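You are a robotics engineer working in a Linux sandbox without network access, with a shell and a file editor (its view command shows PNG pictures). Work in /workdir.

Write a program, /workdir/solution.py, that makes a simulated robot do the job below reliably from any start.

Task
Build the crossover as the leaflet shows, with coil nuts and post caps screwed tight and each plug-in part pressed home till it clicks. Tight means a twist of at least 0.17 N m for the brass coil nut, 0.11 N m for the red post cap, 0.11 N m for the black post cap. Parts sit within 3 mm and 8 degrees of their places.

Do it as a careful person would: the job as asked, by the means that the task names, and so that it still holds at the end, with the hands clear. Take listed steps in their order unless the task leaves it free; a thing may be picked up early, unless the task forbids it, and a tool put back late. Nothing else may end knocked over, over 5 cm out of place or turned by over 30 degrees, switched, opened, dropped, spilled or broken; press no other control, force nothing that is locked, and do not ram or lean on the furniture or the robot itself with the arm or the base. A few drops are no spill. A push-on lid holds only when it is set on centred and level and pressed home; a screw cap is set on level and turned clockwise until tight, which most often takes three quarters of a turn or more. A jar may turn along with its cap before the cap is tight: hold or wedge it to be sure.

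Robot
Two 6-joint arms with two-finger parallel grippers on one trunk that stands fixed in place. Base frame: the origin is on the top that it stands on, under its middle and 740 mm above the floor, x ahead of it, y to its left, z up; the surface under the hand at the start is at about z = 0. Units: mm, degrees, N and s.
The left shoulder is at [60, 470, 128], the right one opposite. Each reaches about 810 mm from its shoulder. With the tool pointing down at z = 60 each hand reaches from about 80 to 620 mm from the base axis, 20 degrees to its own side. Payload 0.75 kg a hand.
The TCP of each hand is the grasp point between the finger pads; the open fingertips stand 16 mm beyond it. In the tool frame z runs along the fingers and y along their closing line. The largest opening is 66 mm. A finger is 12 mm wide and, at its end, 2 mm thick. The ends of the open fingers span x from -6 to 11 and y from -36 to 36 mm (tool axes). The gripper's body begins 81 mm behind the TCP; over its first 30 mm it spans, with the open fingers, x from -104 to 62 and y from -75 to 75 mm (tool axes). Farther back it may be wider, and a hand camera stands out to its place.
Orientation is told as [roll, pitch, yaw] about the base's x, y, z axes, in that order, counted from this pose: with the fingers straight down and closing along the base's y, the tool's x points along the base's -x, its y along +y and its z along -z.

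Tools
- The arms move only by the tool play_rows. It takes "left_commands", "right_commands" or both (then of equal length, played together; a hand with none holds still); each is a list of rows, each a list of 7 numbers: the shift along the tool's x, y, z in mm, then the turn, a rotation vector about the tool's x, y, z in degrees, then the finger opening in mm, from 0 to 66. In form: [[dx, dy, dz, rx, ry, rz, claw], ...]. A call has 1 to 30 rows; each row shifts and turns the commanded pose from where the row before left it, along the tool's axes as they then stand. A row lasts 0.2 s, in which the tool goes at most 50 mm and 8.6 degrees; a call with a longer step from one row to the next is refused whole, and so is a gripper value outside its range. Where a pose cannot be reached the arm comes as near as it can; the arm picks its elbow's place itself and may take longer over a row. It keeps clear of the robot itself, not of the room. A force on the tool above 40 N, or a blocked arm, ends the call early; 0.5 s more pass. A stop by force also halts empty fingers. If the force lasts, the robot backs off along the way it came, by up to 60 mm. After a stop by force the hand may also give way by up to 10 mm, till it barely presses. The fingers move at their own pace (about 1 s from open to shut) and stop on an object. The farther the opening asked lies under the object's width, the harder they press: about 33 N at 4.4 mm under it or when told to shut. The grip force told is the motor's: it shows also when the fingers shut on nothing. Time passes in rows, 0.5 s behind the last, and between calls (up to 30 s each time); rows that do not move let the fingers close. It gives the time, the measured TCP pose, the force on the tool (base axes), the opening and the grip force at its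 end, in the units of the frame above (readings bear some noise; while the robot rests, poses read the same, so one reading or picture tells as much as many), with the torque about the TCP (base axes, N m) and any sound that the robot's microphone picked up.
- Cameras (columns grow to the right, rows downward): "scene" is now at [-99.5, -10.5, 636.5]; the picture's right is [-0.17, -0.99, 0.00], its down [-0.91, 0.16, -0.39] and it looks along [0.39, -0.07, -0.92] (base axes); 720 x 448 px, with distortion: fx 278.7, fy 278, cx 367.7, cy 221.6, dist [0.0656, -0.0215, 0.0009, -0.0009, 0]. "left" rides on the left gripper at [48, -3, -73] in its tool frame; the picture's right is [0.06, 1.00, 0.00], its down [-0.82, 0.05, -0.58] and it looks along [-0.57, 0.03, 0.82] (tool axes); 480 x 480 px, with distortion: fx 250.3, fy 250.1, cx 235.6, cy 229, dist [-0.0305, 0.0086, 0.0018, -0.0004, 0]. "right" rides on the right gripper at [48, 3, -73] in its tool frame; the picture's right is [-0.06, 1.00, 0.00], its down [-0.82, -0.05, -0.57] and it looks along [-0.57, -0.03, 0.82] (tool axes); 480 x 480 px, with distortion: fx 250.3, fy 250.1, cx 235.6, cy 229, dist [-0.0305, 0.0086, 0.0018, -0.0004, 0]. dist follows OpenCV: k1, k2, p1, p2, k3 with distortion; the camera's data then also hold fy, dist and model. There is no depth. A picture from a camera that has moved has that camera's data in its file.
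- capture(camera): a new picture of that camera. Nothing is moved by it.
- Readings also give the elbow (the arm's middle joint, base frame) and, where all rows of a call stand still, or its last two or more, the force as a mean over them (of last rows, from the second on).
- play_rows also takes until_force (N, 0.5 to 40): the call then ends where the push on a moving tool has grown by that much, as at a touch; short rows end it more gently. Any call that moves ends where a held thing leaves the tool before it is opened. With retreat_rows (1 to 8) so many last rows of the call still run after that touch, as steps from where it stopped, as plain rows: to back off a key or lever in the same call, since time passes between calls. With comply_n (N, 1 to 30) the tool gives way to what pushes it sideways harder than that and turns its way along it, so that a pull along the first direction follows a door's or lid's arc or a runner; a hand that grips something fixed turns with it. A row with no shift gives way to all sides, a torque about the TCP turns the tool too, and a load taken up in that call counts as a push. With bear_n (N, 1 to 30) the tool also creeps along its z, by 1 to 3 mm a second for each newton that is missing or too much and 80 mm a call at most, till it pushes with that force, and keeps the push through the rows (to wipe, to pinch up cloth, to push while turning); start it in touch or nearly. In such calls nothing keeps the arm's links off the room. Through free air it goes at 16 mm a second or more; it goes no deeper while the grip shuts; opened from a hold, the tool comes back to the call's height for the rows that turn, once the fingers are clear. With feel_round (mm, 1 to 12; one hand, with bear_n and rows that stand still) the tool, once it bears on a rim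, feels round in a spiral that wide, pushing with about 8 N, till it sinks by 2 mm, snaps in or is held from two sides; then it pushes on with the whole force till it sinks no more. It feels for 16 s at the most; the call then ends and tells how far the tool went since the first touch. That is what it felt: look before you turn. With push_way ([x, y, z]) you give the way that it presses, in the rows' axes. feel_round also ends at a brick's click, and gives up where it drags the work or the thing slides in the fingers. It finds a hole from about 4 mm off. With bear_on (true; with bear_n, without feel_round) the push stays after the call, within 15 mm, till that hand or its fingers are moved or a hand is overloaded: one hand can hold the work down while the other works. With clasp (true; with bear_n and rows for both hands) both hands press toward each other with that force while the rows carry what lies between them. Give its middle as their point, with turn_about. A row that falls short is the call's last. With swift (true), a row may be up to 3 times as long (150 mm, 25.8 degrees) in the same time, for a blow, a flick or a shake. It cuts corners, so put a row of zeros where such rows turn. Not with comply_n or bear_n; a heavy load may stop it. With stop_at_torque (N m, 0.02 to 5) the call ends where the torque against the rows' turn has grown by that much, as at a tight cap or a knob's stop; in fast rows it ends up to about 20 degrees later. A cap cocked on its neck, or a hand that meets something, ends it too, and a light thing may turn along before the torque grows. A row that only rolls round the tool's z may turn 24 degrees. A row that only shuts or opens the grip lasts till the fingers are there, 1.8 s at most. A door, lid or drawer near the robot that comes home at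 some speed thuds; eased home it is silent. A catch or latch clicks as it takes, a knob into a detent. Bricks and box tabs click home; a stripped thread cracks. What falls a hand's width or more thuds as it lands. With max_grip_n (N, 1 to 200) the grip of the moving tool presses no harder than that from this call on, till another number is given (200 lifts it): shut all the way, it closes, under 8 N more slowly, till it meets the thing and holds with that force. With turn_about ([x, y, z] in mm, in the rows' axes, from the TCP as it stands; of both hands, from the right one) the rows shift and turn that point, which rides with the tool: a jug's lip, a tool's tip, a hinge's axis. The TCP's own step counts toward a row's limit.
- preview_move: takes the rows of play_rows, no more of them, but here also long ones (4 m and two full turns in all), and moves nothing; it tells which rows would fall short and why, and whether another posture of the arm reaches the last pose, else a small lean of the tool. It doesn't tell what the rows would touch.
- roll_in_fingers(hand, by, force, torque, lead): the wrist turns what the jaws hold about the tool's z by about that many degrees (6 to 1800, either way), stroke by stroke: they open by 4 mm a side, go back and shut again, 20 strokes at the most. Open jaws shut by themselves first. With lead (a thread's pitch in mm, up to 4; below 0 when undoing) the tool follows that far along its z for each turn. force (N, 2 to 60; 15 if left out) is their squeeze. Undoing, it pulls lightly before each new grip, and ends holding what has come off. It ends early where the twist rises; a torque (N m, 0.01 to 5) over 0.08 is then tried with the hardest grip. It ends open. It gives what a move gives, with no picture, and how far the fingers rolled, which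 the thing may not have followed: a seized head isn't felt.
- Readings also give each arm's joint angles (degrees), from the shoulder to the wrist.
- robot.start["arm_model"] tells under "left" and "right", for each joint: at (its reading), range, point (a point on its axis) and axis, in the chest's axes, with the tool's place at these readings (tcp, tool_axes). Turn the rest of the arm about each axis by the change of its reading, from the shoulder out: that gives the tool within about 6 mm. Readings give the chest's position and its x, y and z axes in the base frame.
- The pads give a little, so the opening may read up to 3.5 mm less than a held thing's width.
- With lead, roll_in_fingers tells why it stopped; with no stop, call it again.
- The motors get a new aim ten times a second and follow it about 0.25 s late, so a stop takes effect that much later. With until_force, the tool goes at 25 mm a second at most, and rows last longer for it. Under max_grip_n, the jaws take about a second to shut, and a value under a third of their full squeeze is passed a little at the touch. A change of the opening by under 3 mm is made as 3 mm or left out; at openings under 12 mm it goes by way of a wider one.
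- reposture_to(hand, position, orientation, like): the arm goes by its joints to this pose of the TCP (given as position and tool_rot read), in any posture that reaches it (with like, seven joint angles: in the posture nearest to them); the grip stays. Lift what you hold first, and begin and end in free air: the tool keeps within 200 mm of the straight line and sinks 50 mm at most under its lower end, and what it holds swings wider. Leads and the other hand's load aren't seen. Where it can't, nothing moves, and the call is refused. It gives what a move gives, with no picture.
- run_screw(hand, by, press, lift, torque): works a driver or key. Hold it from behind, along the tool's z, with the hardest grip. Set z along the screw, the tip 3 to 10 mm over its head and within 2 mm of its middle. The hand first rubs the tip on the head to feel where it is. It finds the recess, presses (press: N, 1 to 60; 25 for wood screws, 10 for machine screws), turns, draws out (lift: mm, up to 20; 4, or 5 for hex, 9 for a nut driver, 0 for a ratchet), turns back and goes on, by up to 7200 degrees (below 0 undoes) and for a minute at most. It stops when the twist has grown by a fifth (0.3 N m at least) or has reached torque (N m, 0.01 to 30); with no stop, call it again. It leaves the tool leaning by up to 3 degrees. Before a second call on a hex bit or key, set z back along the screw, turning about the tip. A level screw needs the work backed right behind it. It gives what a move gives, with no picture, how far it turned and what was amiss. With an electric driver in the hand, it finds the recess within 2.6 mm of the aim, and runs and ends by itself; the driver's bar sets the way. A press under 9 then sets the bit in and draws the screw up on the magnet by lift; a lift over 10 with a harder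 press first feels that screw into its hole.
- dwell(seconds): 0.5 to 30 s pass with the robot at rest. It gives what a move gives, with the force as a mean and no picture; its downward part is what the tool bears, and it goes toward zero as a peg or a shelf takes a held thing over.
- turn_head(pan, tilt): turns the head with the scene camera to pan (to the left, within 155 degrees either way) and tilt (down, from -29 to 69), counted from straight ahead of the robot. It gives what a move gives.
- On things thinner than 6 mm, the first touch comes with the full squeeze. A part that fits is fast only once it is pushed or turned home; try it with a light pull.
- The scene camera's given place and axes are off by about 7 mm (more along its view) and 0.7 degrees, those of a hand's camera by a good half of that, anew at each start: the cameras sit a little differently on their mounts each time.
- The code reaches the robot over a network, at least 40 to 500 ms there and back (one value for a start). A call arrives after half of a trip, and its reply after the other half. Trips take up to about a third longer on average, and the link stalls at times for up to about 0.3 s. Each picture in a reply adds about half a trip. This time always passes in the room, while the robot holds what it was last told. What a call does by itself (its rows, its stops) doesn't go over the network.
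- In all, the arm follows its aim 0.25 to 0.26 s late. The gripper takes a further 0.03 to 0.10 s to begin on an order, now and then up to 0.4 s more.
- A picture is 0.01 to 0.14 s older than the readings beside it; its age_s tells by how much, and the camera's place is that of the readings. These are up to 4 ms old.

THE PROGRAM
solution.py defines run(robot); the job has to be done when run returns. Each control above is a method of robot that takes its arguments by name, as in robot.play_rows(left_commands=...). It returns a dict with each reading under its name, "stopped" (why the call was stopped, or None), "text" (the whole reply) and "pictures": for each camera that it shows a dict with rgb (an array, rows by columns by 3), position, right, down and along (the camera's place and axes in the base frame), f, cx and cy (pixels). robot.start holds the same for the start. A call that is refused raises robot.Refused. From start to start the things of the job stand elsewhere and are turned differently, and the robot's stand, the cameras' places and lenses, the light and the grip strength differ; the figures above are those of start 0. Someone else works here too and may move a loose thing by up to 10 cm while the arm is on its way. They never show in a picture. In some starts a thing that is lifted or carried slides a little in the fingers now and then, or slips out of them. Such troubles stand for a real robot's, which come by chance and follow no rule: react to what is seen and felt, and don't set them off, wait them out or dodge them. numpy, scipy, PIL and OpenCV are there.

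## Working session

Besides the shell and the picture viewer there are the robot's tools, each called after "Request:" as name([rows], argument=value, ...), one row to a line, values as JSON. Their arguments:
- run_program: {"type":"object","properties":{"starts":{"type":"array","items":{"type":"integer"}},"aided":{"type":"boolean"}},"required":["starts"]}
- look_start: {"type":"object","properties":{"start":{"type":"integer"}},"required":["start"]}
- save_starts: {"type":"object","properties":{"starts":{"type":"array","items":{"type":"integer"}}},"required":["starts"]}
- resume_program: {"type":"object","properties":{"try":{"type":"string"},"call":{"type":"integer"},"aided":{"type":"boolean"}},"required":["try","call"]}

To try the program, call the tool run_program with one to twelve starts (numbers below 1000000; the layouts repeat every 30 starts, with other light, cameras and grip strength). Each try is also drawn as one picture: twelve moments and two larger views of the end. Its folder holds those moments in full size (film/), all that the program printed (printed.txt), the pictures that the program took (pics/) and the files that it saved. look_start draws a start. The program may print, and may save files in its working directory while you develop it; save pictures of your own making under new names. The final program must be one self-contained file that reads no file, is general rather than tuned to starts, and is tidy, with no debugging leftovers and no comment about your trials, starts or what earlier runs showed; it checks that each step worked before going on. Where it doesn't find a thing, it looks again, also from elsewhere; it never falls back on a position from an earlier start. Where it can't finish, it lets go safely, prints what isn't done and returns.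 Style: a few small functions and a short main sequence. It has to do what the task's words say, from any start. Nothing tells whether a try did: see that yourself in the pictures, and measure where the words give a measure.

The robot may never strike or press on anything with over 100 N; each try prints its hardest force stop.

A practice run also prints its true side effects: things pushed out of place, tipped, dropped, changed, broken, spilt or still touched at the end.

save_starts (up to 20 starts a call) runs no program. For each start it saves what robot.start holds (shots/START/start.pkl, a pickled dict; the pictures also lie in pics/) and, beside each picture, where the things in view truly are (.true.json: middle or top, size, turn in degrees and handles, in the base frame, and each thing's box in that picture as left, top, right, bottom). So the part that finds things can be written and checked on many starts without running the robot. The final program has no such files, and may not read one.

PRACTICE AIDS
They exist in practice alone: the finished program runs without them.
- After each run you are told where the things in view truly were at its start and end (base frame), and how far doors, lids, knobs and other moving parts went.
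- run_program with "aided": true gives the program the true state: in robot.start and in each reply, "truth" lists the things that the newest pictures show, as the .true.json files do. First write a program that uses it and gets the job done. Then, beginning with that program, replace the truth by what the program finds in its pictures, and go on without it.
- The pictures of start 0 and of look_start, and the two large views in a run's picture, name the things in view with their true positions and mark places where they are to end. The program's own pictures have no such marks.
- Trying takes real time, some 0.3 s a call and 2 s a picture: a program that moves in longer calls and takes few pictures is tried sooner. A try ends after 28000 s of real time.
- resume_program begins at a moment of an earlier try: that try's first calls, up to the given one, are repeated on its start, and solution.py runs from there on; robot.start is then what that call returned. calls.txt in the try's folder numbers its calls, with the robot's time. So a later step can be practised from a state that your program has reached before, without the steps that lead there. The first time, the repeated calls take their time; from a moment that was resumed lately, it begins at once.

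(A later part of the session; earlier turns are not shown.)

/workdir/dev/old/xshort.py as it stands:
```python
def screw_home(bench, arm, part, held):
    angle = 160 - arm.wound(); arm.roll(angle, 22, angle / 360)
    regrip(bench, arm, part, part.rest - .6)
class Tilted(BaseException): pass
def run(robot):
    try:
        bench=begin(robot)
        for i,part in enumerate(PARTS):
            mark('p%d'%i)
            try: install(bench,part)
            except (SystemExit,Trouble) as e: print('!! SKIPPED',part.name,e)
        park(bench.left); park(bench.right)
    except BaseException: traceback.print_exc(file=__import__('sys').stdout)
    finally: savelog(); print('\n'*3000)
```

Request:
run_program(starts=[130,131,133,134,136,145], aided=true)

```text
start 130: the program ran to its end; ended at 1240 s after 594 calls; force stops 2, the hardest at 41 N; side effects: none; picture: runs/033_start130/film.png
truly, at the start (base frame, mm): large coil middle [367.0, 339.0, 18.0], turned -90.0 degrees; small coil middle [367.0, 251.0, 15.0], turned -90.0 degrees; brass coil nut middle [295.0, 337.0, 12.0], turned -90.0 degrees; brass coil nut middle [295.0, 257.0, 12.0], turned -90.0 degrees; blue plug-in capacitor middle [339.0, -288.0, 37.0], turned -93.0 degrees; red capacitor middle [215.0, -281.0, 32.0], turned -93.0 degrees; yellow capacitor middle [277.0, -285.0, 27.0], turned -93.0 degrees; white resistor middle [343.0, -208.0, 25.0], turned -93.0 degrees; green resistor middle [219.0, -201.0, 24.0], turned -93.0 degrees; orange fuse middle [281.0, -205.0, 27.0], turned -93.0 degrees; red post cap middle [235.0, 257.0, 15.0], turned -90.0 degrees; black post cap middle [235.0, 337.0, 15.0], turned -90.0 degrees; crossover leaflet middle [551.0, 108.0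, 133.0], turned -91.0 degrees; blue parts tray middle [307.0, 297.0, 7.0], turned -90.0 degrees; crossover board middle [290.0, 25.0, 29.0], turned -90.0 degrees; grey parts tray middle [279.0, -245.0, 10.0], turned -93.0 degrees
truly, at the end (base frame, mm): large coil middle [270.0, 50.0, 35.0], turned 180.0 degrees; small coil middle [368.0, 250.0, 15.0], turned -90.0 degrees; brass coil nut middle [271.0, 50.0, 55.0], turned -180.0 degrees; brass coil nut middle [296.0, 256.0, 12.0], turned -90.0 degrees; blue plug-in capacitor middle [339.0, -288.0, 37.0], turned -93.0 degrees; red capacitor middle [215.0, -281.0, 32.0], turned -93.0 degrees; yellow capacitor middle [277.0, -285.0, 27.0], turned -93.0 degrees; white resistor middle [343.0, -208.0, 25.0], turned -93.0 degrees; green resistor middle [219.0, -201.0, 24.0], turned -93.0 degrees; orange fuse middle [281.0, -205.0, 27.0], turned -93.0 degrees; red post cap middle [236.0, 256.0, 15.0], turned -90.0 degrees; black post cap middle [236.0, 336.0, 15.0], turned -90.0 degrees; blue parts tray middle [308.0, 296.0, 7.0], turned -90.0 degrees; grey parts tray middle [279.0, -245.0, 10.0], turned -93.0 degrees; red grille cloth middle [386.0, 507.0, 21.0], its own corners [[403.0, 596.0, 1.0], [467.0, 500.0, 1.0], [287.0, 453.0, 1.0], [317.0, 501.0, 37.0]], 23% lying open; crossover board middle [290.0, 25.0, 29.0], turned -90.0 degrees

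start 131: the program ran to its end; ended at 617 s after 345 calls; force stops 2, the hardest at 56 N; side effects: none; picture: runs/033_start131/film.png
truly, at the start (base frame, mm): large coil middle [355.0, 312.0, 18.0], turned -95.0 degrees; small coil middle [347.0, 224.0, 15.0], turned -95.0 degrees; brass coil nut middle [283.0, 316.0, 12.0], turned -95.0 degrees; brass coil nut middle [276.0, 237.0, 12.0], turned -95.0 degrees; blue plug-in capacitor middle [356.0, -285.0, 37.0], turned -94.0 degrees; red capacitor middle [232.0, -276.0, 32.0], turned -94.0 degrees; yellow capacitor middle [294.0, -281.0, 27.0], turned -94.0 degrees; white resistor middle [362.0, -205.0, 25.0], turned -94.0 degrees; green resistor middle [238.0, -196.0, 24.0], turned -94.0 degrees; orange fuse middle [300.0, -201.0, 27.0], turned -94.0 degrees; red post cap middle [216.0, 242.0, 15.0], turned -95.0 degrees; black post cap middle [223.0, 322.0, 15.0], turned -95.0 degrees; crossover board middle [290.0, 25.0, 29.0], turned -90.0 degrees; crossover leaflet middle [556.0, 70.0, 133.0], turned -87.0 degrees; blue parts tray middle [291.0, 275.0, 7.0], turned -95.0 degrees; grey parts tray middle [297.0, -241.0, 10.0], turned -94.0 degrees
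truly, at the end (base frame, mm): large coil middle [355.0, 312.0, 18.0], turned -95.0 degrees; small coil middle [347.0, 224.0, 15.0], turned -95.0 degrees; brass coil nut middle [283.0, 316.0, 12.0], turned -95.0 degrees; brass coil nut middle [276.0, 237.0, 12.0], turned -95.0 degrees; blue plug-in capacitor middle [362.0, -283.0, 37.0], turned -96.0 degrees; red capacitor middle [238.0, -271.0, 32.0], turned -96.0 degrees; yellow capacitor middle [300.0, -276.0, 27.0], turned -95.0 degrees; white resistor middle [307.0, -122.0, 8.0], turned 1.0 degrees; green resistor middle [246.0, -191.0, 24.0], turned -95.0 degrees; orange fuse middle [238.0, -64.0, 30.0], turned 90.0 degrees; black post cap middle [223.0, 322.0, 15.0], turned -95.0 degrees; crossover board middle [290.0, 26.0, 29.0], turned -90.0 degrees; grey parts tray middle [304.0, -237.0, 10.0], turned -96.0 degrees; crossover leaflet middle [556.0, 70.0, 133.0], turned -87.0 degrees; blue parts tray middle [291.0, 275.0, 7.0], turned -95.0 degrees

start 133: the program ran to its end; ended at 660 s after 362 calls; force stops 0; side effects: none; picture: runs/033_start133/film.png
truly, at the start (base frame, mm): large coil middle [348.0, 328.0, 18.0], turned -92.0 degrees; small coil middle [345.0, 240.0, 15.0], turned -92.0 degrees; brass coil nut middle [276.0, 328.0, 12.0], turned -92.0 degrees; brass coil nut middle [273.0, 248.0, 12.0], turned -92.0 degrees; blue plug-in capacitor middle [332.0, -306.0, 37.0], turned -96.0 degrees; red capacitor middle [209.0, -293.0, 32.0], turned -96.0 degrees; yellow capacitor middle [270.0, -300.0, 27.0], turned -96.0 degrees; white resistor middle [341.0, -227.0, 25.0], turned -96.0 degrees; green resistor middle [217.0, -213.0, 24.0], turned -96.0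 degrees; orange fuse middle [279.0, -220.0, 27.0], turned -96.0 degrees; red post cap middle [213.0, 250.0, 15.0], turned -92.0 degrees; black post cap middle [216.0, 330.0, 15.0], turned -92.0 degrees; crossover board middle [290.0, 25.0, 29.0], turned -90.0 degrees; blue parts tray middle [286.0, 287.0, 7.0], turned -92.0 degrees; crossover leaflet middle [547.0, 55.0, 133.0], turned -92.0 degrees; grey parts tray middle [275.0, -260.0, 10.0], turned -96.0 degrees
truly, at the end (base frame, mm): large coil middle [348.0, 328.0, 18.0], turned -92.0 degrees; small coil middle [345.0, 240.0, 15.0], turned -92.0 degrees; brass coil nut middle [276.0, 328.0, 12.0], turned -92.0 degrees; brass coil nut middle [273.0, 248.0, 12.0], turned -92.0 degrees; blue plug-in capacitor middle [332.0, -306.0, 37.0], turned -96.0 degrees; red capacitor middle [209.0, -292.0, 32.0], turned -96.0 degrees; yellow capacitor middle [290.0, 48.0, 31.0], turned -90.0 degrees; white resistor middle [341.0, -227.0, 25.0], turned -96.0 degrees; green resistor middle [179.0, -126.0, 8.0], turned 1.0 degrees; orange fuse middle [279.0, -220.0, 27.0], turned -96.0 degrees; red post cap middle [213.0, 250.0, 15.0], turned -92.0 degrees; black post cap middle [216.0, 330.0, 15.0], turned -92.0 degrees; blue parts tray middle [286.0, 287.0, 7.0], turned -92.0 degrees; grey parts tray middle [275.0, -260.0, 10.0], turned -96.0 degrees; crossover board middle [290.0, 25.0, 29.0], turned -90.0 degrees; red grille cloth middle [386.0, 507.0, 21.0], its own corners [[403.0, 596.0, 1.0], [467.0, 500.0, 1.0], [287.0, 453.0, 1.0], [317.0, 501.0, 37.0]], 23% lying open

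start 134: the program ran to its end; ended at 666 s after 363 calls; force stops 0; side effects: none; picture: runs/033_start134/film.png
truly, at the start (base frame, mm): large coil middle [398.0, 290.0, 18.0], turned -84.0 degrees; small coil middle [407.0, 202.0, 15.0], turned -84.0 degrees; brass coil nut middle [327.0, 280.0, 12.0], turned -84.0 degrees; brass coil nut middle [335.0, 201.0, 12.0], turned -84.0 degrees; blue plug-in capacitor middle [403.0, -346.0, 37.0], turned -94.0 degrees; red capacitor middle [279.0, -339.0, 32.0], turned -94.0 degrees; yellow capacitor middle [341.0, -343.0, 27.0], turned -94.0 degrees; white resistor middle [408.0, -267.0, 25.0], turned -94.0 degrees; green resistor middle [285.0, -259.0, 24.0], turned -94.0 degrees; orange fuse middle [346.0, -263.0, 27.0], turned -94.0 degrees; red post cap middle [276.0, 194.0, 15.0], turned -84.0 degrees; black post cap middle [267.0, 274.0, 15.0], turned -84.0 degrees; crossover board middle [340.0, -25.0, 29.0], turned -90.0 degrees; blue parts tray middle [343.0, 242.0, 7.0], turned -84.0 degrees; grey parts tray middle [344.0, -303.0, 10.0], turned -94.0 degrees; crossover leaflet middle [602.0, -56.0, 133.0], turned -89.0 degrees
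truly, at the end (base frame, mm): large coil middle [398.0, 290.0, 18.0], turned -84.0 degrees; brass coil nut middle [335.0, 201.0, 12.0], turned -84.0 degrees; blue plug-in capacitor middle [403.0, -346.0, 37.0], turned -94.0 degrees; red capacitor middle [391.0, -53.0, 35.0], turned 89.0 degrees; yellow capacitor middle [341.0, -343.0, 27.0], turned -94.0 degrees; white resistor middle [408.0, -267.0, 25.0], turned -94.0 degrees; green resistor middle [284.0, -259.0, 24.0], turned -94.0 degrees; orange fuse middle [347.0, -263.0, 27.0], turned -94.0 degrees; red post cap middle [276.0, 194.0, 15.0], turned -84.0 degrees; black post cap middle [288.0, 26.0, 40.0], turned -163.0 degrees; crossover board middle [339.0, -23.0, 29.0], turned -91.0 degrees; grey parts tray middle [344.0, -303.0, 10.0], turned -94.0 degrees; crossover leaflet middle [602.0, -56.0, 133.0], turned -89.0 degrees; blue parts tray middle [343.0, 242.0, 7.0], turned -84.0 degrees

start 136: the program ran to its end; ended at 919 s after 446 calls; force stops 3, the hardest at 56 N; side effects: none; picture: runs/033_start136/film.png
truly, at the start (base frame, mm): large coil middle [400.0, 327.0, 18.0], turned -90.0 degrees; small coil middle [400.0, 239.0, 15.0], turned -90.0 degrees; brass coil nut middle [328.0, 325.0, 12.0], turned -90.0 degrees; brass coil nut middle [328.0, 245.0, 12.0], turned -90.0 degrees; blue plug-in capacitor middle [387.0, -287.0, 37.0], turned -93.0 degrees; red capacitor middle [263.0, -281.0, 32.0], turned -93.0 degrees; yellow capacitor middle [325.0, -284.0, 27.0], turned -93.0 degrees; white resistor middle [390.0, -207.0, 25.0], turned -93.0 degrees; green resistor middle [266.0, -201.0, 24.0], turned -93.0 degrees; orange fuse middle [328.0, -204.0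, 27.0], turned -93.0 degrees; red post cap middle [268.0, 245.0, 15.0], turned -90.0 degrees; black post cap middle [268.0, 325.0, 15.0], turned -90.0 degrees; crossover board middle [340.0, 25.0, 29.0], turned -90.0 degrees; blue parts tray middle [340.0, 285.0, 7.0], turned -90.0 degrees; grey parts tray middle [327.0, -244.0, 10.0], turned -93.0 degrees; crossover leaflet middle [601.0, 71.0, 133.0], turned -86.0 degrees
truly, at the end (base frame, mm): large coil middle [399.0, 328.0, 18.0], turned -90.0 degrees; small coil middle [373.0, 254.0, 15.0], turned -77.0 degrees; brass coil nut middle [327.0, 326.0, 12.0], turned -90.0 degrees; brass coil nut middle [327.0, 246.0, 12.0], turned -90.0 degrees; blue plug-in capacitor middle [387.0, -287.0, 37.0], turned -93.0 degrees; red capacitor middle [263.0, -281.0, 32.0], turned -94.0 degrees; yellow capacitor middle [325.0, -283.0, 27.0], turned -95.0 degrees; white resistor middle [391.0, -207.0, 25.0], turned -93.0 degrees; green resistor middle [307.0, -256.0, 27.0], turned 112.0 degrees; orange fuse middle [329.0, -204.0, 27.0], turned -93.0 degrees; red post cap middle [267.0, 246.0, 15.0], turned -90.0 degrees; black post cap middle [267.0, 326.0, 15.0], turned -90.0 degrees; grey parts tray middle [327.0, -244.0, 10.0], turned -93.0 degrees; blue parts tray middle [339.0, 286.0, 7.0], turned -90.0 degrees; red grille cloth middle [436.0, 507.0, 21.0], its own corners [[453.0, 596.0, 1.0], [517.0, 500.0, 1.0], [337.0, 453.0, 1.0], [367.0, 501.0, 37.0]], 23% lying open; crossover board middle [340.0, 25.0, 29.0], turned -90.0 degrees

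start 145: the program ran to its end; ended at 558 s after 307 calls; force stops 0; side effects: xo f1 is still touched; picture: runs/033_start145/film.png
truly, at the start (base frame, mm): large coil middle [319.0, 341.0, 18.0], turned -86.0 degrees; small coil middle [325.0, 253.0, 15.0], turned -86.0 degrees; brass coil nut middle [248.0, 334.0, 12.0], turned -86.0 degrees; brass coil nut middle [253.0, 254.0, 12.0], turned -86.0 degrees; blue plug-in capacitor middle [281.0, -275.0, 37.0], turned -90.0 degrees; red capacitor middle [157.0, -274.0, 32.0], turned -90.0 degrees; yellow capacitor middle [219.0, -275.0, 27.0], turned -90.0 degrees; white resistor middle [281.0, -195.0, 25.0], turned -90.0 degrees; green resistor middle [157.0, -194.0, 24.0], turned -90.0 degrees; orange fuse middle [219.0, -195.0, 27.0], turned -90.0 degrees; red post cap middle [193.0, 250.0, 15.0], turned -86.0 degrees; black post cap middle [188.0, 330.0, 15.0], turned -86.0 degrees; blue parts tray middle [262.0, 295.0, 7.0], turned -86.0 degrees; crossover board middle [240.0, 25.0, 29.0], turned -90.0 degrees; crossover leaflet middle [511.0, 28.0, 133.0], turned -90.0 degrees; grey parts tray middle [219.0, -235.0, 10.0], turned -90.0 degrees
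truly, at the end (base frame, mm): large coil middle [319.0, 341.0, 18.0], turned -86.0 degrees; small coil middle [325.0, 253.0, 15.0], turned -86.0 degrees; brass coil nut middle [248.0, 334.0, 12.0], turned -86.0 degrees; brass coil nut middle [253.0, 254.0, 12.0], turned -86.0 degrees; blue plug-in capacitor middle [281.0, -275.0, 37.0], turned -90.0 degrees; red capacitor middle [157.0, -274.0, 32.0], turned -90.0 degrees; yellow capacitor middle [219.0, -275.0, 27.0], turned -90.0 degrees; white resistor middle [282.0, -195.0, 25.0], turned -90.0 degrees; green resistor middle [158.0, -194.0, 24.0], turned -90.0 degrees; orange fuse middle [196.0, -48.0, 118.0], turned -88.0 degrees; red post cap middle [188.0, 130.0, 43.0], turned -85.0 degrees; black post cap middle [188.0, 330.0, 15.0], turned -86.0 degrees; crossover board middle [240.0, 25.0, 29.0], turned -90.0 degrees; grey parts tray middle [219.0, -235.0, 10.0], turned -90.0 degrees; crossover leaflet middle [511.0, 28.0, 133.0], turned -90.0 degrees; blue parts tray middle [262.0, 295.0, 7.0], turned -86.0 degrees
```

```bash
cd /workdir; cat dev/show.sh; cat dev/xshort.py dev/xrec.py; for s in 130 131 133 134 136 145; do echo == $s; grep -E "went wrong|Stopped|Not done|!!|Traceback|built|DROP|FLIP|drop|flip" runs/033_start$s/printed.txt | cut -c1-220; done
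```

```text
#!/bin/bash
# show.sh RUN_startS : recovery-related lines
grep -E "went wrong|Stopped|Not done|!!|Traceback|Error|TROUBLE|built|dropping|candidate|hunt|fallen|hand_over|MARK|\*\*|refit|close_in|install|sight whole|slip_in|grasp" /workdir/runs/$1/printed.txt | cut -c1-${2:-190}
ATTEMPTS=4
PLANS={10:[('flip',0),('flip',2)],11:[('drop',9),('drop',11)],13:[('drop',8),('drop',10)],14:[('flip',5),('drop',7)],16:[('drop',1),('drop',10)],25:[('drop',4),('drop',11)]}
import random
DROP=[None]; ARMED=[0]
_play=Arm.play
def play_drop(self,rows,**o):
    if DROP[0] is not None and self.opening==0:
        k=int(DROP[0]*max(1,len(rows)-3)); w=min(66.,self.get('finger_gap')+14); rows=[r[:6]+[w] if i>=k else r for i,r in enumerate(rows)]; self.opening=w; DROP[0]=None
        print('   dropping at row',k,'of',len(rows))
    return _play(self,rows,**o)
Arm.play=play_drop
_carry=carry
def carry(arm,part,frame):
    if ARMED[0]: ARMED[0]-=1; DROP[0]=random.uniform(.3,1)
    return _carry(arm,part,frame)

import json,glob,os
def layout(robot):
    c=[t['centre'] for t in robot.start['truth'] if t['name'] in ('grey parts tray','crossover leaflet','blue parts tray','crossover board')]
    def d(n):
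        T=[t['centre'] for t in pickle.load(open(f'/workdir/dev/layouts.pkl','rb'))[n]]
        return sum(min(norm(np.subtract(a,b)) for b in T) for a in c)
    return min(range(30),key=d)
def flip(bench,part):
    """own test: turn the part over and stand it on the board"""
    arm,frame=search(bench,part); pick(bench,arm,part,frame); arm.go(above(arm,arm.pose(),160))
    arm.held=arm.held@pose((0,0,part.height),(180,0,0))@pose(turn=(0,0,90))
    arm=hand_over(bench,arm,part); frame=rest_place(bench,part); carry(arm,part,frame); set_down(arm,part,frame@inv(arm.held)); print('FLIPPED',nowtruth(part.name))
_search=search; SKIP=[0]
def search(bench,part):
    if SKIP[0]: SKIP[0]=0; raise Trouble('(test) go on to hunt')
    return _search(bench,part)
def _run(robot):
    left,right=Arm(robot,'left'),Arm(robot,'right'); bench=Bench(left,right); random.seed(int(abs(left.get('position')[0]*10)))
    for what,i in PLANS[layout(robot)]:
        print('TEST',what,PARTS[i].name)
        try:
            if what=='flip': flip(bench,PARTS[i]); SKIP[0]=1
            if what=='drop': ARMED[0]=1
            install(bench,PARTS[i])
        except Trouble as t: print('TROUBLE',t)
== 130
TEST flip large coil
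FLIPPED [{'name': 'large coil', 'centre': [270.0, 50.0, 35.0], 'size': [54.0, 54.0, 26.0], 'yaw': 180.0, 'tilt': 180, 'foot_top_z': [22.0, 48.0]}]
A step went wrong: (test) go on to hunt.
A step went wrong: the large coil was not found.
A step went wrong: the large coil was not found.
A step went wrong: the large coil was not found.
TEST flip brass coil nut
FLIPPED [{'name': 'brass coil nut', 'centre': [271.0, 50.0, 55.0], 'size': [25.0, 24.0, 13.0], 'yaw': -180.0, 'tilt': 180, 'foot_top_z': [48.0, 61.0]}, {'name': 'brass coil nut', 'centre': [295.0, 257.0, 12.0], 'size': [
A step went wrong: (test) go on to hunt.
A step went wrong: stopped in row 5 (left hand): the force on the tool passed its limit at 40 N (the readings are from after the stop); the commanded pose is now the measured one.
A step went wrong: stopped in row 4 (left hand): the force on the tool passed its limit at 41 N (the readings are from after the stop); the commanded pose is now the measured one.
A step went wrong: the brass coil nut is no longer where it was.
== 131
TEST drop white resistor
   dropping at row 8 of 16
A step went wrong: the white resistor is not in the fingers.
      !! MOVED white resistor [362.0, -205.0, 25.0] -> [303.0, -125.0, 8.0] yaw -94.0 8.0 tilt 90 []
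      !! MOVED blue plug-in capacitor [356.0, -285.0, 37.0] -> [358.0, -288.0, 37.0] yaw -94.0 -95.0 tilt 0 ['pick', 'grasp', 'close_in', 'refit']
      !! MOVED red capacitor [232.0, -276.0, 32.0] -> [235.0, -277.0, 32.0] yaw -94.0 -95.0 tilt 0 ['pick', 'grasp', 'close_in', 'refit']
      !! MOVED yellow capacitor [294.0, -281.0, 27.0] -> [296.0, -283.0, 27.0] yaw -94.0 -95.0 tilt 0 ['pick', 'grasp', 'close_in', 'refit']
      !! MOVED green resistor [238.0, -196.0, 24.0] -> [242.0, -197.0, 24.0] yaw -94.0 -95.0 tilt 0 ['pick', 'grasp', 'close_in', 'refit']
      !! MOVED orange fuse [300.0, -201.0, 27.0] -> [306.0, -204.0, 28.0] yaw -94.0 -95.0 tilt 9 ['pick', 'grasp', 'close_in', 'refit']
      !! MOVED grey parts tray [297.0, -241.0, 10.0] -> [300.0, -243.0, 10.0] yaw -94.0 -95.0 tilt 0 ['pick', 'grasp', 'close_in', 'refit']
A step went wrong: stopped in row 6 (right hand): the force on the tool passed its limit at 44 N (the readings are from after the stop); the commanded pose is now the measured one.
      !! MOVED blue plug-in capacitor [358.0, -288.0, 37.0] -> [361.0, -285.0, 37.0] yaw -95.0 -95.0 tilt 0 []
      !! MOVED red capacitor [235.0, -277.0, 32.0] -> [237.0, -273.0, 32.0] yaw -95.0 -95.0 tilt 0 []
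      !! MOVED yellow capacitor [296.0, -283.0, 27.0] -> [299.0, -279.0, 27.0] yaw -95.0 -95.0 tilt 0 []
      !! MOVED green resistor [242.0, -197.0, 24.0] -> [245.0, -193.0, 24.0] yaw -95.0 -95.0 tilt 0 []
      !! MOVED orange fuse [306.0, -204.0, 28.0] -> [307.0, -200.0, 27.0] yaw -95.0 -97.0 tilt 0 []
      !! MOVED grey parts tray [300.0, -243.0, 10.0] -> [303.0, -239.0, 10.0] yaw -95.0 -95.0 tilt 0 []
A step went wrong: stopped in row 3 (right hand): the force on the tool passed its limit at 56 N (the readings are from after the stop); the commanded pose is now the measured one.
      !! MOVED blue plug-in capacitor [361.0, -285.0, 37.0] -> [362.0, -282.0, 37.0] yaw -95.0 -96.0 tilt 0 []
      !! MOVED red capacitor [237.0, -273.0, 32.0] -> [238.0, -270.0, 32.0] yaw -95.0 -96.0 tilt 0 []
      !! MOVED yellow capacitor [299.0, -279.0, 27.0] -> [300.0, -276.0, 27.0] yaw -95.0 -95.0 tilt 0 []
      !! MOVED green resistor [245.0, -193.0, 24.0] -> [246.0, -190.0, 24.0] yaw -95.0 -96.0 tilt 0 []
      !! MOVED orange fuse [307.0, -200.0, 27.0] -> [308.0, -197.0, 27.0] yaw -95.0 -95.0 tilt 0 []
A step went wrong: something is under the right hand.
TEST drop orange fuse
   dropping at row 5 of 13
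A step went wrong: the orange fuse is not in the fingers.
      !! MOVED orange fuse [308.0, -197.0, 27.0] -> [276.0, -180.0, 29.0] yaw -95.0 -86.0 tilt 73 []
      !! MOVED orange fuse [276.0, -180.0, 29.0] -> [337.0, 9.0, 187.0] yaw -86.0 179.0 tilt 46 ['hand_over', 'close_in', 'refit']
== 133
TEST drop yellow capacitor
   dropping at row 5 of 20
A step went wrong: the yellow capacitor is not in the fingers.
      !! MOVED yellow capacitor [270.0, -300.0, 27.0] -> [298.0, -278.0, 27.0] yaw -96.0 -95.0 tilt 89 []
      !! MOVED yellow capacitor [298.0, -278.0, 27.0] -> [337.0, 7.0, 186.0] yaw -95.0 1.0 tilt 47 ['hand_over', 'close_in', 'refit']
TEST drop green resistor
   dropping at row 7 of 15
A step went wrong: the green resistor is not in the fingers.
      !! MOVED green resistor [218.0, -213.0, 24.0] -> [179.0, -126.0, 8.0] yaw -96.0 1.0 tilt 90 []
A step went wrong: right hand out of reach, approached as far as the arm can.
A step went wrong: right hand out of reach, approached as far as the arm can.
A step went wrong: right hand out of reach, approached as far as the arm can.
== 134
TEST flip black post cap
FLIPPED [{'name': 'black post cap', 'centre': [332.0, 19.0, 32.0], 'size': [22.0, 21.0, 20.0], 'yaw': 174.0, 'tilt': 180, 'foot_top_z': [22.0, 42.0]}]
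A step went wrong: (test) go on to hunt.
TEST drop red capacitor
   dropping at row 8 of 19
A step went wrong: the red capacitor is not in the fingers.
      !! MOVED red capacitor [279.0, -339.0, 32.0] -> [316.0, -249.0, 31.0] yaw -94.0 -95.0 tilt 72 []
      !! MOVED red capacitor [316.0, -249.0, 31.0] -> [346.0, 5.0, 188.0] yaw -95.0 -179.0 tilt 46 ['hand_over', 'close_in', 'refit']
== 136
TEST drop small coil
   dropping at row 4 of 16
A step went wrong: the small coil is not in the fingers.
      !! MOVED small coil [400.0, 239.0, 15.0] -> [397.0, 241.0, 15.0] yaw -90.0 -90.0 tilt 0 []
A step went wrong: stopped in row 1 (left hand): the held thing left the tool; the commanded pose is now the measured one.
      !! MOVED small coil [397.0, 241.0, 15.0] -> [384.0, 247.0, 15.0] yaw -90.0 -77.0 tilt 0 []
A step went wrong: left hand out of reach, approached as far as the arm can.
A step went wrong: the small coil is not gripped as it should be.
TEST drop green resistor
      !! MOVED small coil [384.0, 247.0, 15.0] -> [373.0, 254.0, 15.0] yaw -77.0 -77.0 tilt 0 ['search']
   dropping at row 4 of 15
A step went wrong: the green resistor is not in the fingers.
      !! MOVED green resistor [266.0, -201.0, 24.0] -> [306.0, -256.0, 27.0] yaw -93.0 112.0 tilt 90 []
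A step went wrong: stopped in row 10 (right hand): the force on the tool passed its limit at 56 N (the readings are from after the stop); the commanded pose is now the measured one.
A step went wrong: stopped in row 10 (right hand): the force on the tool passed its limit at 52 N (the readings are from after the stop); the commanded pose is now the measured one.
A step went wrong: stopped in row 8 (right hand): the force on the tool passed its limit at 51 N (the readings are from after the stop); the commanded pose is now the measured one.
== 145
TEST drop red post cap
   dropping at row 8 of 12
A step went wrong: the red post cap is not in the fingers.
      !! MOVED red post cap [193.0, 250.0, 15.0] -> [188.0, 130.0, 43.0] yaw -86.0 -85.0 tilt 0 []
A step went wrong: left hand out of reach, approached as far as the arm can.
A step went wrong: left hand out of reach, approached as far as the arm can.
A step went wrong: left hand out of reach, approached as far as the arm can.
TEST drop orange fuse
   dropping at row 5 of 13
A step went wrong: the orange fuse is not in the fingers.
      !! MOVED orange fuse [219.0, -195.0, 27.0] -> [251.0, -176.0, 27.0] yaw -90.0 -82.0 tilt 90 []
      !! MOVED orange fuse [251.0, -176.0, 27.0] -> [333.0, 16.0, 182.0] yaw -82.0 0.0 tilt 49 ['hand_over', 'close_in', 'refit']
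A step went wrong: left hand out of reach, approached as far as the arm can.
A step went wrong: left hand out of reach, approached as far as the arm can.
A step went wrong: left hand out of reach, approached as far as the arm can.
```

```bash
cd /workdir/dev; cat src/10_geometry.py src/20_vision.py src/30_board.py src/35_parts.py
```

```text
from collections import namedtuple

import cv2
import numpy as np
from numpy.linalg import inv, norm
from scipy.optimize import least_squares
from scipy.spatial.transform import Rotation


# ---------------------------------------------------------------- poses (4 x 4, mm and degrees)

def pose(place=(0, 0, 0), turn=(0, 0, 0)):
    frame = np.eye(4)
    frame[:3, :3] = Rotation.from_rotvec(turn, degrees=True).as_matrix()
    frame[:3, 3] = place
    return frame


def from_axes(place, axes):
    frame = pose(place)
    frame[:3, :3] = Rotation.from_matrix(np.transpose(axes)).as_matrix()
    return frame


def twist(six):
    return pose(six[:3], six[3:])


def untwist(frame):
    return np.r_[frame[:3, 3], Rotation.from_matrix(frame[:3, :3]).as_rotvec(degrees=True)]


def apply(frame, points):
    return np.asarray(points, float) @ frame[:3, :3].T + frame[:3, 3]


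def raised(frame, height):
    return pose((0, 0, height)) @ frame


def yaw_of(frame):
    return np.degrees(np.arctan2(-frame[0, 1], frame[1, 1]))


def upright(frame, height):
    return pose((*frame[:2, 3], height), (0, 0, yaw_of(frame)))


def unit(vectors):
    return vectors / (norm(vectors, axis=-1, keepdims=True) + 1e-12)


FINGERS_DOWN = pose(turn=(0, 180, 0))


def downward(place, yaw=0.0, pitch=0.0):
    return pose(place, (0, 0, yaw)) @ pose(turn=(0, pitch, 0)) @ FINGERS_DOWN


class Trouble(Exception):
    """A step did not work."""


# ---------------------------------------------------------------- fitting outlines to a picture

class View:
    """A picture with its lens and the pose that its camera is read at."""

    def __init__(self, picture):
        self.rgb = picture["rgb"].astype(np.float32)
        self.focal = np.array([picture["f"], picture["fy"]])
        self.middle = np.array([picture["cx"], picture["cy"]])
        self.dist = picture["dist"]
        self.read = from_axes(picture["position"], [picture[k] for k in ("right", "down", "along")])
        self.pose = self.read
        self.open = np.pad(np.ones(np.subtract(self.rgb.shape[:2], 8), np.float32), 4)

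    def hide(self, fingers):
        for side, tip, inner, root in fingers:
            wedge = [tip + 500 * unit(side - tip), tip, inner, inner + 500 * unit(root - inner)]
            cv2.fillPoly(self.open, [np.int32(wedge)], 0)

    def project(self, points):
        x, y = np.moveaxis(points[..., :2] / np.maximum(points[..., 2:], 1), -1, 0)
        k1, k2, p1, p2, _ = self.dist
        r = np.minimum(x * x + y * y, 4)
        gain = 1 + k1 * r + k2 * r * r
        bent = [x * gain + 2 * p1 * x * y + p2 * (r + 2 * x * x), y * gain + 2 * p2 * x * y + p1 * (r + 2 * y * y)]
        return np.stack(bent, -1) * self.focal + self.middle

    def pixels(self, frame, points):
        return self.project(apply(inv(self.pose) @ frame, points))

    def sample(self, pixels, image=None):
        pixels = pixels.astype(np.float32)
        return cv2.remap(self.rgb if image is None else image, pixels[..., 0], pixels[..., 1],
                         cv2.INTER_LINEAR, borderMode=cv2.BORDER_REPLICATE)

    def contains(self, pixels):
        return self.sample(pixels[None], self.open)[0] > .5


# An edge point is a row: place (3), direction (3), outward normal (3), colour contrast (3), thin-line flag.
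BRIGHT, DARK, GREENER, REDDER = np.array([[.5, .5, .5], [-.5, -.5, -.5], [-1, 1, 0], [1, -1, 0]])


def edges(points, along, outward, contrast, thin=False):
    columns = np.broadcast_arrays(points, along, outward, contrast)
    return np.c_[np.hstack(columns), np.full(len(points), thin)]


def segment(a, b, outward, contrast, thin=False, step=2.0, trim=1.5):
    a, b = np.array(a, float), np.array(b, float)
    length = norm(b - a)
    run = np.linspace(trim, length - trim, max(2, int(length / step)))
    return edges(a + run[:, None] * unit(b - a), unit(b - a), outward, contrast, thin)


def circle(middle, radius, contrast, thin=False, step=2.0):
    angle = np.linspace(0, 2 * np.pi, max(10, int(2 * np.pi * radius / step)), endpoint=False)
    outward = np.c_[np.cos(angle), np.sin(angle), 0 * angle]
    return edges(middle + radius * outward, np.cross((0, 0, 1), outward), outward, contrast, thin)


def rectangle(middle, half, contrast, thin=False, step=2.0):
    sides = [((1, 0, 0), (0, 1, 0)), ((0, 1, 0), (1, 0, 0)), ((-1, 0, 0), (0, 1, 0)), ((0, -1, 0), (1, 0, 0))]
    half = np.array([*half, 0])
    return np.vstack([segment(middle + half * np.subtract(out, run), middle + half * np.add(out, run),
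                              out, contrast, thin, step) for out, run in sides])


def edge_candidates(view, frame, outline, span):
    """Searches across each edge point. Gives pixels, normals, and the offsets and strengths of what lies there."""
    at = view.pixels(frame, outline[:, :3])
    along = unit(view.pixels(frame, outline[:, :3] + .1 * outline[:, 3:6]) - at)
    normal = along[:, ::-1] * (1, -1)
    normal *= np.sign(((view.pixels(frame, outline[:, :3] + .1 * outline[:, 6:9]) - at) * normal).sum(1))[:, None]
    steps = np.arange(-span - 3, span + 3.1, .5)
    grid = at[:, None] + steps[:, None] * normal[:, None]
    profile = sum(view.sample(grid + k * along[:, None]) for k in (-1, 0, 1)) / 3
    level = cv2.blur(profile, (13, 1))[:, 6:-6] + 15
    step = ((profile[:, 4:-8] - profile[:, 8:-4]) / level * outline[:, None, 9:12]).sum(2)
    sides = profile[:, 1:-11].mean(2), profile[:, 11:-1].mean(2)
    crest = profile[:, 6:-6].mean(2)
    ridge = (crest - sum(sides) / 2) / level.mean(2) * (crest > np.maximum(*sides) + 2)
    score = np.maximum(np.where(outline[:, 12:] > 0, ridge, step), 0)
    before, here, after = score[:, :-2], score[:, 1:-1], score[:, 2:]
    offset = steps[7:-7] + np.clip(.25 * (before - after) / np.minimum(before - 2 * here + after, -1e-6), -.25, .25)
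    return at, normal, offset, np.where((here > before) & (here >= after), here ** 2 / (here ** 2 + .01), 0)


# share and whole tell how much was matched of the outline's visible points, and of all its points.
Fit = namedtuple("Fit", "frame share whole")


def fit_outline(views, outline_of, start, leeway, widths=(5, 3, 2, 1.2, .8, .6), axes=np.eye(4)):
    """Moves a rigid model from start till its edges lie on those of the pictures.

    leeway is how far it is expected to shift and turn along axes, which ride with it."""
    def frame_at(six):
        return start @ axes @ twist(six) @ inv(axes)

    six, stiffness = np.zeros(6), 1 / np.square(leeway)
    for width in widths:
        frame, moved, matches, count = frame_at(six), [frame_at(six + .01 * e) for e in np.eye(6)], [], 0
        for view in views:
            outline = outline_of(view, frame)
            count += len(outline)
            outline = outline[view.contains(view.pixels(frame, outline[:, :3]))]
            if len(outline) < 8:
                return Fit(start, 0.0, 0.0)
            at, normal, offset, strength = edge_candidates(view, frame, outline, np.ceil(2.5 * width))
            slopes = [((view.pixels(other, outline[:, :3]) - at) * normal).sum(1) / .01 for other in moved]
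            matches.append((offset, strength, np.transpose(slopes)))
        offset, strength, slopes = map(np.vstack, zip(*matches))
        change = np.zeros(6)
        for _ in range(5):
            weight = strength * np.exp(-.5 * ((offset - (slopes @ change)[:, None]) / width) ** 2)
            total = weight.sum(1)
            found, trust = (weight * offset).sum(1) / (total + 1e-9), total / (total + .15)
            pull = slopes.T * trust / width ** 2
            change = np.linalg.solve(pull @ slopes + np.diag(stiffness), pull @ found - stiffness * six)
        six = six + change
    return Fit(frame_at(six), trust.mean(), trust.sum() / count)


# ---------------------------------------------------------------- the board (x to the right, y away, z = 0 on its top)

BOARD_TOP, BLOCK_TOP, TRAY_FLOOR = 22.6, 19.0, 5.0
SPOTS = {"L1": (-88, 36), "L2": (90, 36), "IN+": (-105, -52), "IN-": (-48, -52), "C1": (-22, 52),
         "C2": (30, 52), "C3": (-22, 0), "R1": (30, 0), "R2": (30, -52), "F1": (90, -52)}
SOCKETS = ("C1", "C2", "C3", "R1", "R2", "F1")
TRACKS = [((-105, -35), (-105, 0)), ((-105, 0), (-88, 36)), ((-88, 36), (-42, 49)), ((-3, 52), (11, 52)),
          ((50, 48.7), (90, 36)), ((90, 36), (118, 0)), ((118, 0), (118, -52)), ((60, -52), (60, -20)),
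          ((60, -20), (49, -9.3)), ((11, 0), (-3, 0)), ((-48, 0), (-48, -35)), ((-31, -52), (11, -52))]


def spot(name, height=0.0):
    return np.array([*SPOTS[name], height])


def board_print():
    marks = [rectangle(np.zeros(3), (130, 85), GREENER, step=4),
             circle(spot("L1"), 28.74, BRIGHT, thin=True), circle(spot("L2"), 21.68, BRIGHT, thin=True),
             circle(spot("IN+"), 15, REDDER), circle(spot("IN-"), 15, REDDER)]
    for name in SOCKETS:
        marks.append(rectangle(spot(name), (18.73, 10.18), BRIGHT, thin=True))
        for side in (-9.5, 9.5):
            marks += [circle(spot(name) + (side, 0, 0), 4.25, BRIGHT), circle(spot(name) + (side, 0, 0), 2, DARK)]
    for a, b in TRACKS:
        a, b = np.array([*a, 0.]), np.array([*b, 0.])
        across = np.cross(unit(b - a), (0, 0, 1))
        marks += [segment(a + 2.92 * out, b + 2.92 * out, out, BRIGHT, step=3, trim=3) for out in (across, -across)]
    return np.vstack(marks)


PRINT = board_print()


def match_board(view, guess, span, turns, heights=(-10, 0, 10)):
    """Coarse pose of the board: where its white print correlates best with the picture laid flat."""
    pattern = np.zeros((191, 281), np.float32)
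    for x, y in np.round(PRINT[PRINT[:, 12] > 0, :2] + (140, 95)).astype(int):
        cv2.circle(pattern, (x, y), 1, 1, -1)
    pattern = cv2.GaussianBlur(pattern, (0, 0), 1.2) - cv2.GaussianBlur(pattern, (0, 0), 5)
    grey = cv2.GaussianBlur(np.log(view.rgb.mean(2) + 15), (0, 0), .8)
    lines = np.minimum(cv2.morphologyEx(grey, cv2.MORPH_TOPHAT, np.ones((9, 9))), .4)
    lines = np.pad(cv2.GaussianBlur(lines, (0, 0), 1)[1:-1, 1:-1], 1)
    x, y = np.meshgrid(np.arange(-140 - span, 141 + span), np.arange(-95 - span, 96 + span))
    matches = []
    for frame in (guess @ pose((0, 0, height), (0, 0, turn)) for turn in turns for height in heights):
        flat = view.sample(view.pixels(frame, np.stack([x, y, 0 * x], -1)), lines)
        _, score, _, where = cv2.minMaxLoc(cv2.matchTemplate(flat, pattern, cv2.TM_CCORR))
        matches.append((score, frame @ pose((where[0] - span, where[1] - span, 0))))
    return max(matches, key=lambda match: match[0])[1]


# ---------------------------------------------------------------- the parts (origin in the middle of the underside)

def brick(length, width, low, high):
    return np.array([(x * length / 2, y * width / 2, z) for x in (-1, 1) for y in (-1, 1) for z in (low, high)])


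def drum(radius, low, high):
    return np.vstack([circle((0, 0, z), radius, DARK, step=radius / 4)[:, :3] for z in (low, high)])


def roller(radius, length, height):
    return drum(radius, -length / 2, length / 2)[:, ::-1] + (0, 0, height)


def rings(height, contrast, outer, inner=None):
    top = [circle((0, 0, height), outer, contrast, step=1)]
    return np.vstack(top + [circle((0, 0, height), inner, -np.array(contrast), step=1)] if inner else top)


# colour: log(red / green), log(blue / green) and log brightness; contrast: the mix of channels that it is rich in.
Look = namedtuple("Look", "colour contrast rings body", defaults=[np.zeros((0, 13)), None])
COPPER, BRASS, RED, BLACK, BLUE = (1, 0, -.7), (.6, .8, -.7), (1, -1, 0), (0, -.6, -.7), (-1, 0, 1)
LOOKS = {
    "large coil": Look((.62, -.65, 4.2), COPPER, rings(26, COPPER, 25.8, 11)),
    "small coil": Look((.62, -.65, 4.2), COPPER, rings(20, COPPER, 18.7, 11)),
    "brass coil nut": Look((.2, -.72, 4.7), BRASS, rings(13, BRASS, 11.9, 3.2)),
    "red post cap": Look((.92, -.1, 4.6), RED, rings(20, RED, 10.5)),
    "black post cap": Look((0, -.03, 4.0), BLACK, rings(20, BLACK, 10.5)),
    "blue plug-in capacitor": Look((-.3, .5, 4.1), BLUE, rings(47.4, np.negative(BLUE), 8.2), drum(10.2, 10.6, 47)),
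    "red capacitor": Look((.93, -.12, 4.4), RED, body=brick(29.8, 14.4, 10.2, 38.4)),
    "yellow capacitor": Look((.21, -1.0, 4.6), (0, 1, -1), body=roller(8.05, 27.1, 19.8)),
    "white resistor": Look((.03, -.08, 5.3), (0, 0, 1), body=brick(32.9, 11.2, 10.7, 23.2)),
    "green resistor": Look((-.58, -.45, 4.5), (-1, 1, 0), body=roller(6, 27.2, 17)),
    "orange fuse": Look((.58, -.7, 4.6), (1, -.3, -.7), body=np.vstack([brick(25.2, 9.1, 23, 27.8), brick(22, 6, 11, 23)]))}
PLUG_BASE, BASE_LOOK = brick(33.5, 15.5, 0, 11.3), Look((0, -.03, 4.0), DARK)

# grasp is the height of the TCP on the part. The others are heights over the board: the part meets its stud
# or sockets at touch, slides on freely to rest and is home at seat. A part that rolls is not squared by the jaws.
Part = namedtuple("Part", "name kind spot width height grasp touch rest seat torque closed rolls",
                  defaults=[0.0, False, False])
PARTS = [Part("large coil", "coil", "L1", 54, 26, 22, 34.5, 0, 0),
         Part("small coil", "coil", "L2", 40, 20, 20, 28.5, 0, 0),
         Part("brass coil nut", "thread", "L1", 24, 13, 18.5, 34.5, 31.5, 25, .17),
         Part("brass coil nut", "thread", "L2", 24, 13, 18.5, 28.5, 25.5, 19, .17),
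         Part("red post cap", "thread", "IN+", 21.5, 20, 21, 19.5, 12, 7.5, .11, closed=True),
         Part("black post cap", "thread", "IN-", 21.5, 20, 21, 19.5, 12, 7.5, .11, closed=True),
         Part("blue plug-in capacitor", "plug", "C1", 21, 47, 22, 12, 5.5, 0, rolls=True),
         Part("red capacitor", "plug", "C2", 16, 38, 21, 12, 5.5, 0),
         Part("yellow capacitor", "plug", "C3", 17, 28, 21, 12, 5.5, 0),
         Part("white resistor", "plug", "R1", 16, 23, 20, 12, 5.5, 0),
         Part("green resistor", "plug", "R2", 16, 23, 20, 12, 5.5, 0),
         Part("orange fuse", "plug", "F1", 16, 27, 20, 12, 5.5, 0)]


def silhouette(view, frame, solid, contrast):
    corners = solid[cv2.convexHull(np.float32(view.pixels(frame, solid)), returnPoints=False)[:, 0]]
    sides = [segment(a, b, unit((a + b) / 2 - solid.mean(0)), contrast, step=1.5, trim=min(1, norm(b - a) / 4))
             for a, b in zip(corners, np.roll(corners, 1, 0))]
    return np.vstack(sides), np.float32(view.pixels(frame, corners))


def part_outline(view, frame, part):
    look, eye = LOOKS[part.name], (inv(frame) @ view.pose)[2, 3]
    if look.body is None:
        return look.rings
    solids = silhouette(view, frame, look.body, look.contrast), silhouette(view, frame, PLUG_BASE, DARK)
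    (front, cover), (back, _) = solids if eye > PLUG_BASE[-1, 2] else solids[::-1]
    seen = [cv2.pointPolygonTest(cover, tuple(at), True) < -1.5 for at in view.pixels(frame, back[:, :3])]
    return np.vstack([look.rings if eye > part.height else look.rings[:0], front, back[seen]])


def fit_part(views, part, starts, leeway, widths=(6, 4, 2.5, 1.5, 1, .8), outline=part_outline):
    """The best of the fits that begin at these frames."""
    fits = [fit_outline(views, lambda view, frame: outline(view, frame, part), start, leeway, widths,
                        pose((0, 0, part.height / 2))) for start in starts]
    return max(fits, key=lambda fit: fit.whole, default=Fit(None, 0.0, 0.0))


def likeness(rgb, colour):
    seen = np.log(rgb + 12) @ np.array([(1, -1, 0), (0, -1, 1), (1 / 3, 1 / 3, 1 / 3)]).T
    return np.exp(-.5 * norm((seen - colour) / (.25, .25, .8), axis=-1) ** 2)


def vote(view, look, width, points):
    """How clearly the picture shows a patch of this colour and width at each point, and where it can tell."""
    pixels = view.pixels(np.eye(4), points)
    seen = view.sample(pixels, view.open) * (norm(points - view.pose[:3, 3], axis=-1) < 350)
    rgb = view.sample(pixels, cv2.GaussianBlur(view.rgb, (0, 0), 1))
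    rich = np.log(rgb + 12) @ look.contrast
    like, rich, around = (cv2.GaussianBlur(image, (0, 0), width / narrow) for image, narrow in
                          [(likeness(rgb, look.colour) * seen, 7), (rich, 7), (rich, 2.5)])
    return np.array([np.sqrt(np.maximum(like * (rich - around), 0)) * seen, seen])


def blobs(views, part, near, reach, heights):
    """Places at these heights, within reach of near, where the pictures agree on the part's colour; the best first."""
    def scores(look, width):
        votes = [sum(vote(view, look, width, np.stack([x, y, 0 * x + z], -1)) for view in views) for z in heights]
        return np.array([score / (seen + 1) for score, seen in votes])

    steps = np.arange(-reach - 40, reach + 41, 2.0)
    x, y = np.meshgrid(near[0] + steps, near[1] + steps)
    body = scores(LOOKS[part.name], part.width)
    score, places = body.max(0), np.stack([x, y, np.take(heights, body.argmax(0))], -1)
    peaks = (score == cv2.dilate(score, np.ones((9, 9)))) & (score > .07) & (np.hypot(x - near[0], y - near[1]) < reach)
    if part.kind == "plug" and len(views) > 1:
        score = score * cv2.dilate(scores(BASE_LOOK, 16).max(0), np.ones((21, 21)))
    return places[peaks][np.argsort(-score[peaks])]


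def floor_at(view, board, part, place):
    """The height that the part would stand at there; None where a part may be mounted already."""
    u, v, _ = apply(inv(board), place)
    if any(np.hypot(u - x, v - y) < 20 for name, (x, y) in SPOTS.items() if name not in SOCKETS):
        return None
    if abs(u) < 130 and abs(v) < 85:
        return BOARD_TOP
    if part.kind == "plug":
        return BLOCK_TOP
    around = view.sample(view.pixels(pose(place), drum(part.width / 2 + 8, 0, 0))[None])[0] + 12
    return TRAY_FLOOR if np.median(around[:, 2] / around[:, 0]) > 1.35 else 0


def spot_part(view, board, part):
    """The best fit of a loose part of this kind that stands upright in the picture."""
    floors, yaws = ([BLOCK_TOP], (50, 70, 90, 110, 130)) if part.kind == "plug" else ([0, TRAY_FLOOR, BOARD_TOP], [0])
    starts = [pose((x, y, floor), (0, 0, yaw)) for floor in floors
              for x, y, _ in blobs([view], part, view.tool[:2, 3], 200, [floor + .75 * part.height])[:8]
              if floor_at(view, board, part, (x, y, floor)) == floor for yaw in yaws]
    return fit_part([view], part, starts, (6, 6, .5, .2, .2, 12))


def body_of(part):
    return LOOKS[part.name].body if part.kind == "plug" else drum(part.width / 2 - .2, 0, part.height)


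def fallen_outline(view, frame, part):
    if part.kind == "plug":
        return part_outline(view, frame, part)
    return silhouette(view, frame, body_of(part), LOOKS[part.name].contrast)[0]


def merit(views, part, fit):
    """How well the edges fit, and the colours just inside them."""
    rgb, on_base = [], []
    for view in views:
        outline = fallen_outline(view, fit.frame, part)
        rgb += [*view.sample(view.pixels(fit.frame, outline[:, :3] - 3 * outline[:, 6:9])[None])[0]]
        on_base += [*(outline[:, 9:12] == DARK).all(1)]
    rgb, on_base = np.array(rgb), np.array(on_base)
    shares = [likeness(rgb[points], look.colour).mean()
              for points, look in [(on_base, BASE_LOOK), (~on_base, LOOKS[part.name])] if points.any()]
    return fit.whole * min(shares) ** .3


def fit_fallen(views, part, place):
    """The part's frame, if it is seen in any posture with its coloured body near this place."""
    def ranked(starts, widths):
        fits = [fit_part(views, part, [start], (6, 6, 6, 15, 15, 15), widths, fallen_outline) for start in starts]
        return sorted(fits, key=lambda fit: -merit(views, part, fit))

    tilts, spins = (range(0, 181, 45), range(0, 180, 45)) if part.kind == "plug" else ((0, 45, 90), [0])
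    rough = ranked([pose(place, (0, 0, yaw)) @ pose(turn=(tilt, 0, 0)) @ pose(-body_of(part).mean(0), (0, 0, spin))
                    for yaw in range(0, 360, 30) for tilt in tilts for spin in spins], (7, 4, 2.5))
    best = ranked([fit.frame for fit in rough[:12]], (3, 2, 1.5, 1.2, 1))[0]
    if merit(views, part, best) < .52:
        return None
    return best.frame if part.kind == "plug" else right_way_up(views, part, best.frame)


def right_way_up(views, part, frame):
    """A coil or nut is alike at both ends. A cap has its hole underneath."""
    ends = [frame, frame @ pose((0, 0, part.height), (180, 0, 0))]
    frame = max(ends, key=lambda end: end[2, 2])
    if part.closed:
        view, end = min(((view, end) for view in views for end in (0, 1)),
                        key=lambda pair: unit((inv(ends[pair[1]]) @ pair[0].pose)[:3, 3])[2])
        hole, face = (view.sample(view.pixels(ends[end], drum(radius, 0, 0))[None])[0].mean(1) for radius in (1.5, 7))
        frame = ends[end] if hole.min() < .7 * np.median(face) else ends[1 - end]
    return upright(frame, frame[2, 3]) if frame[2, 2] > .98 else frame
```

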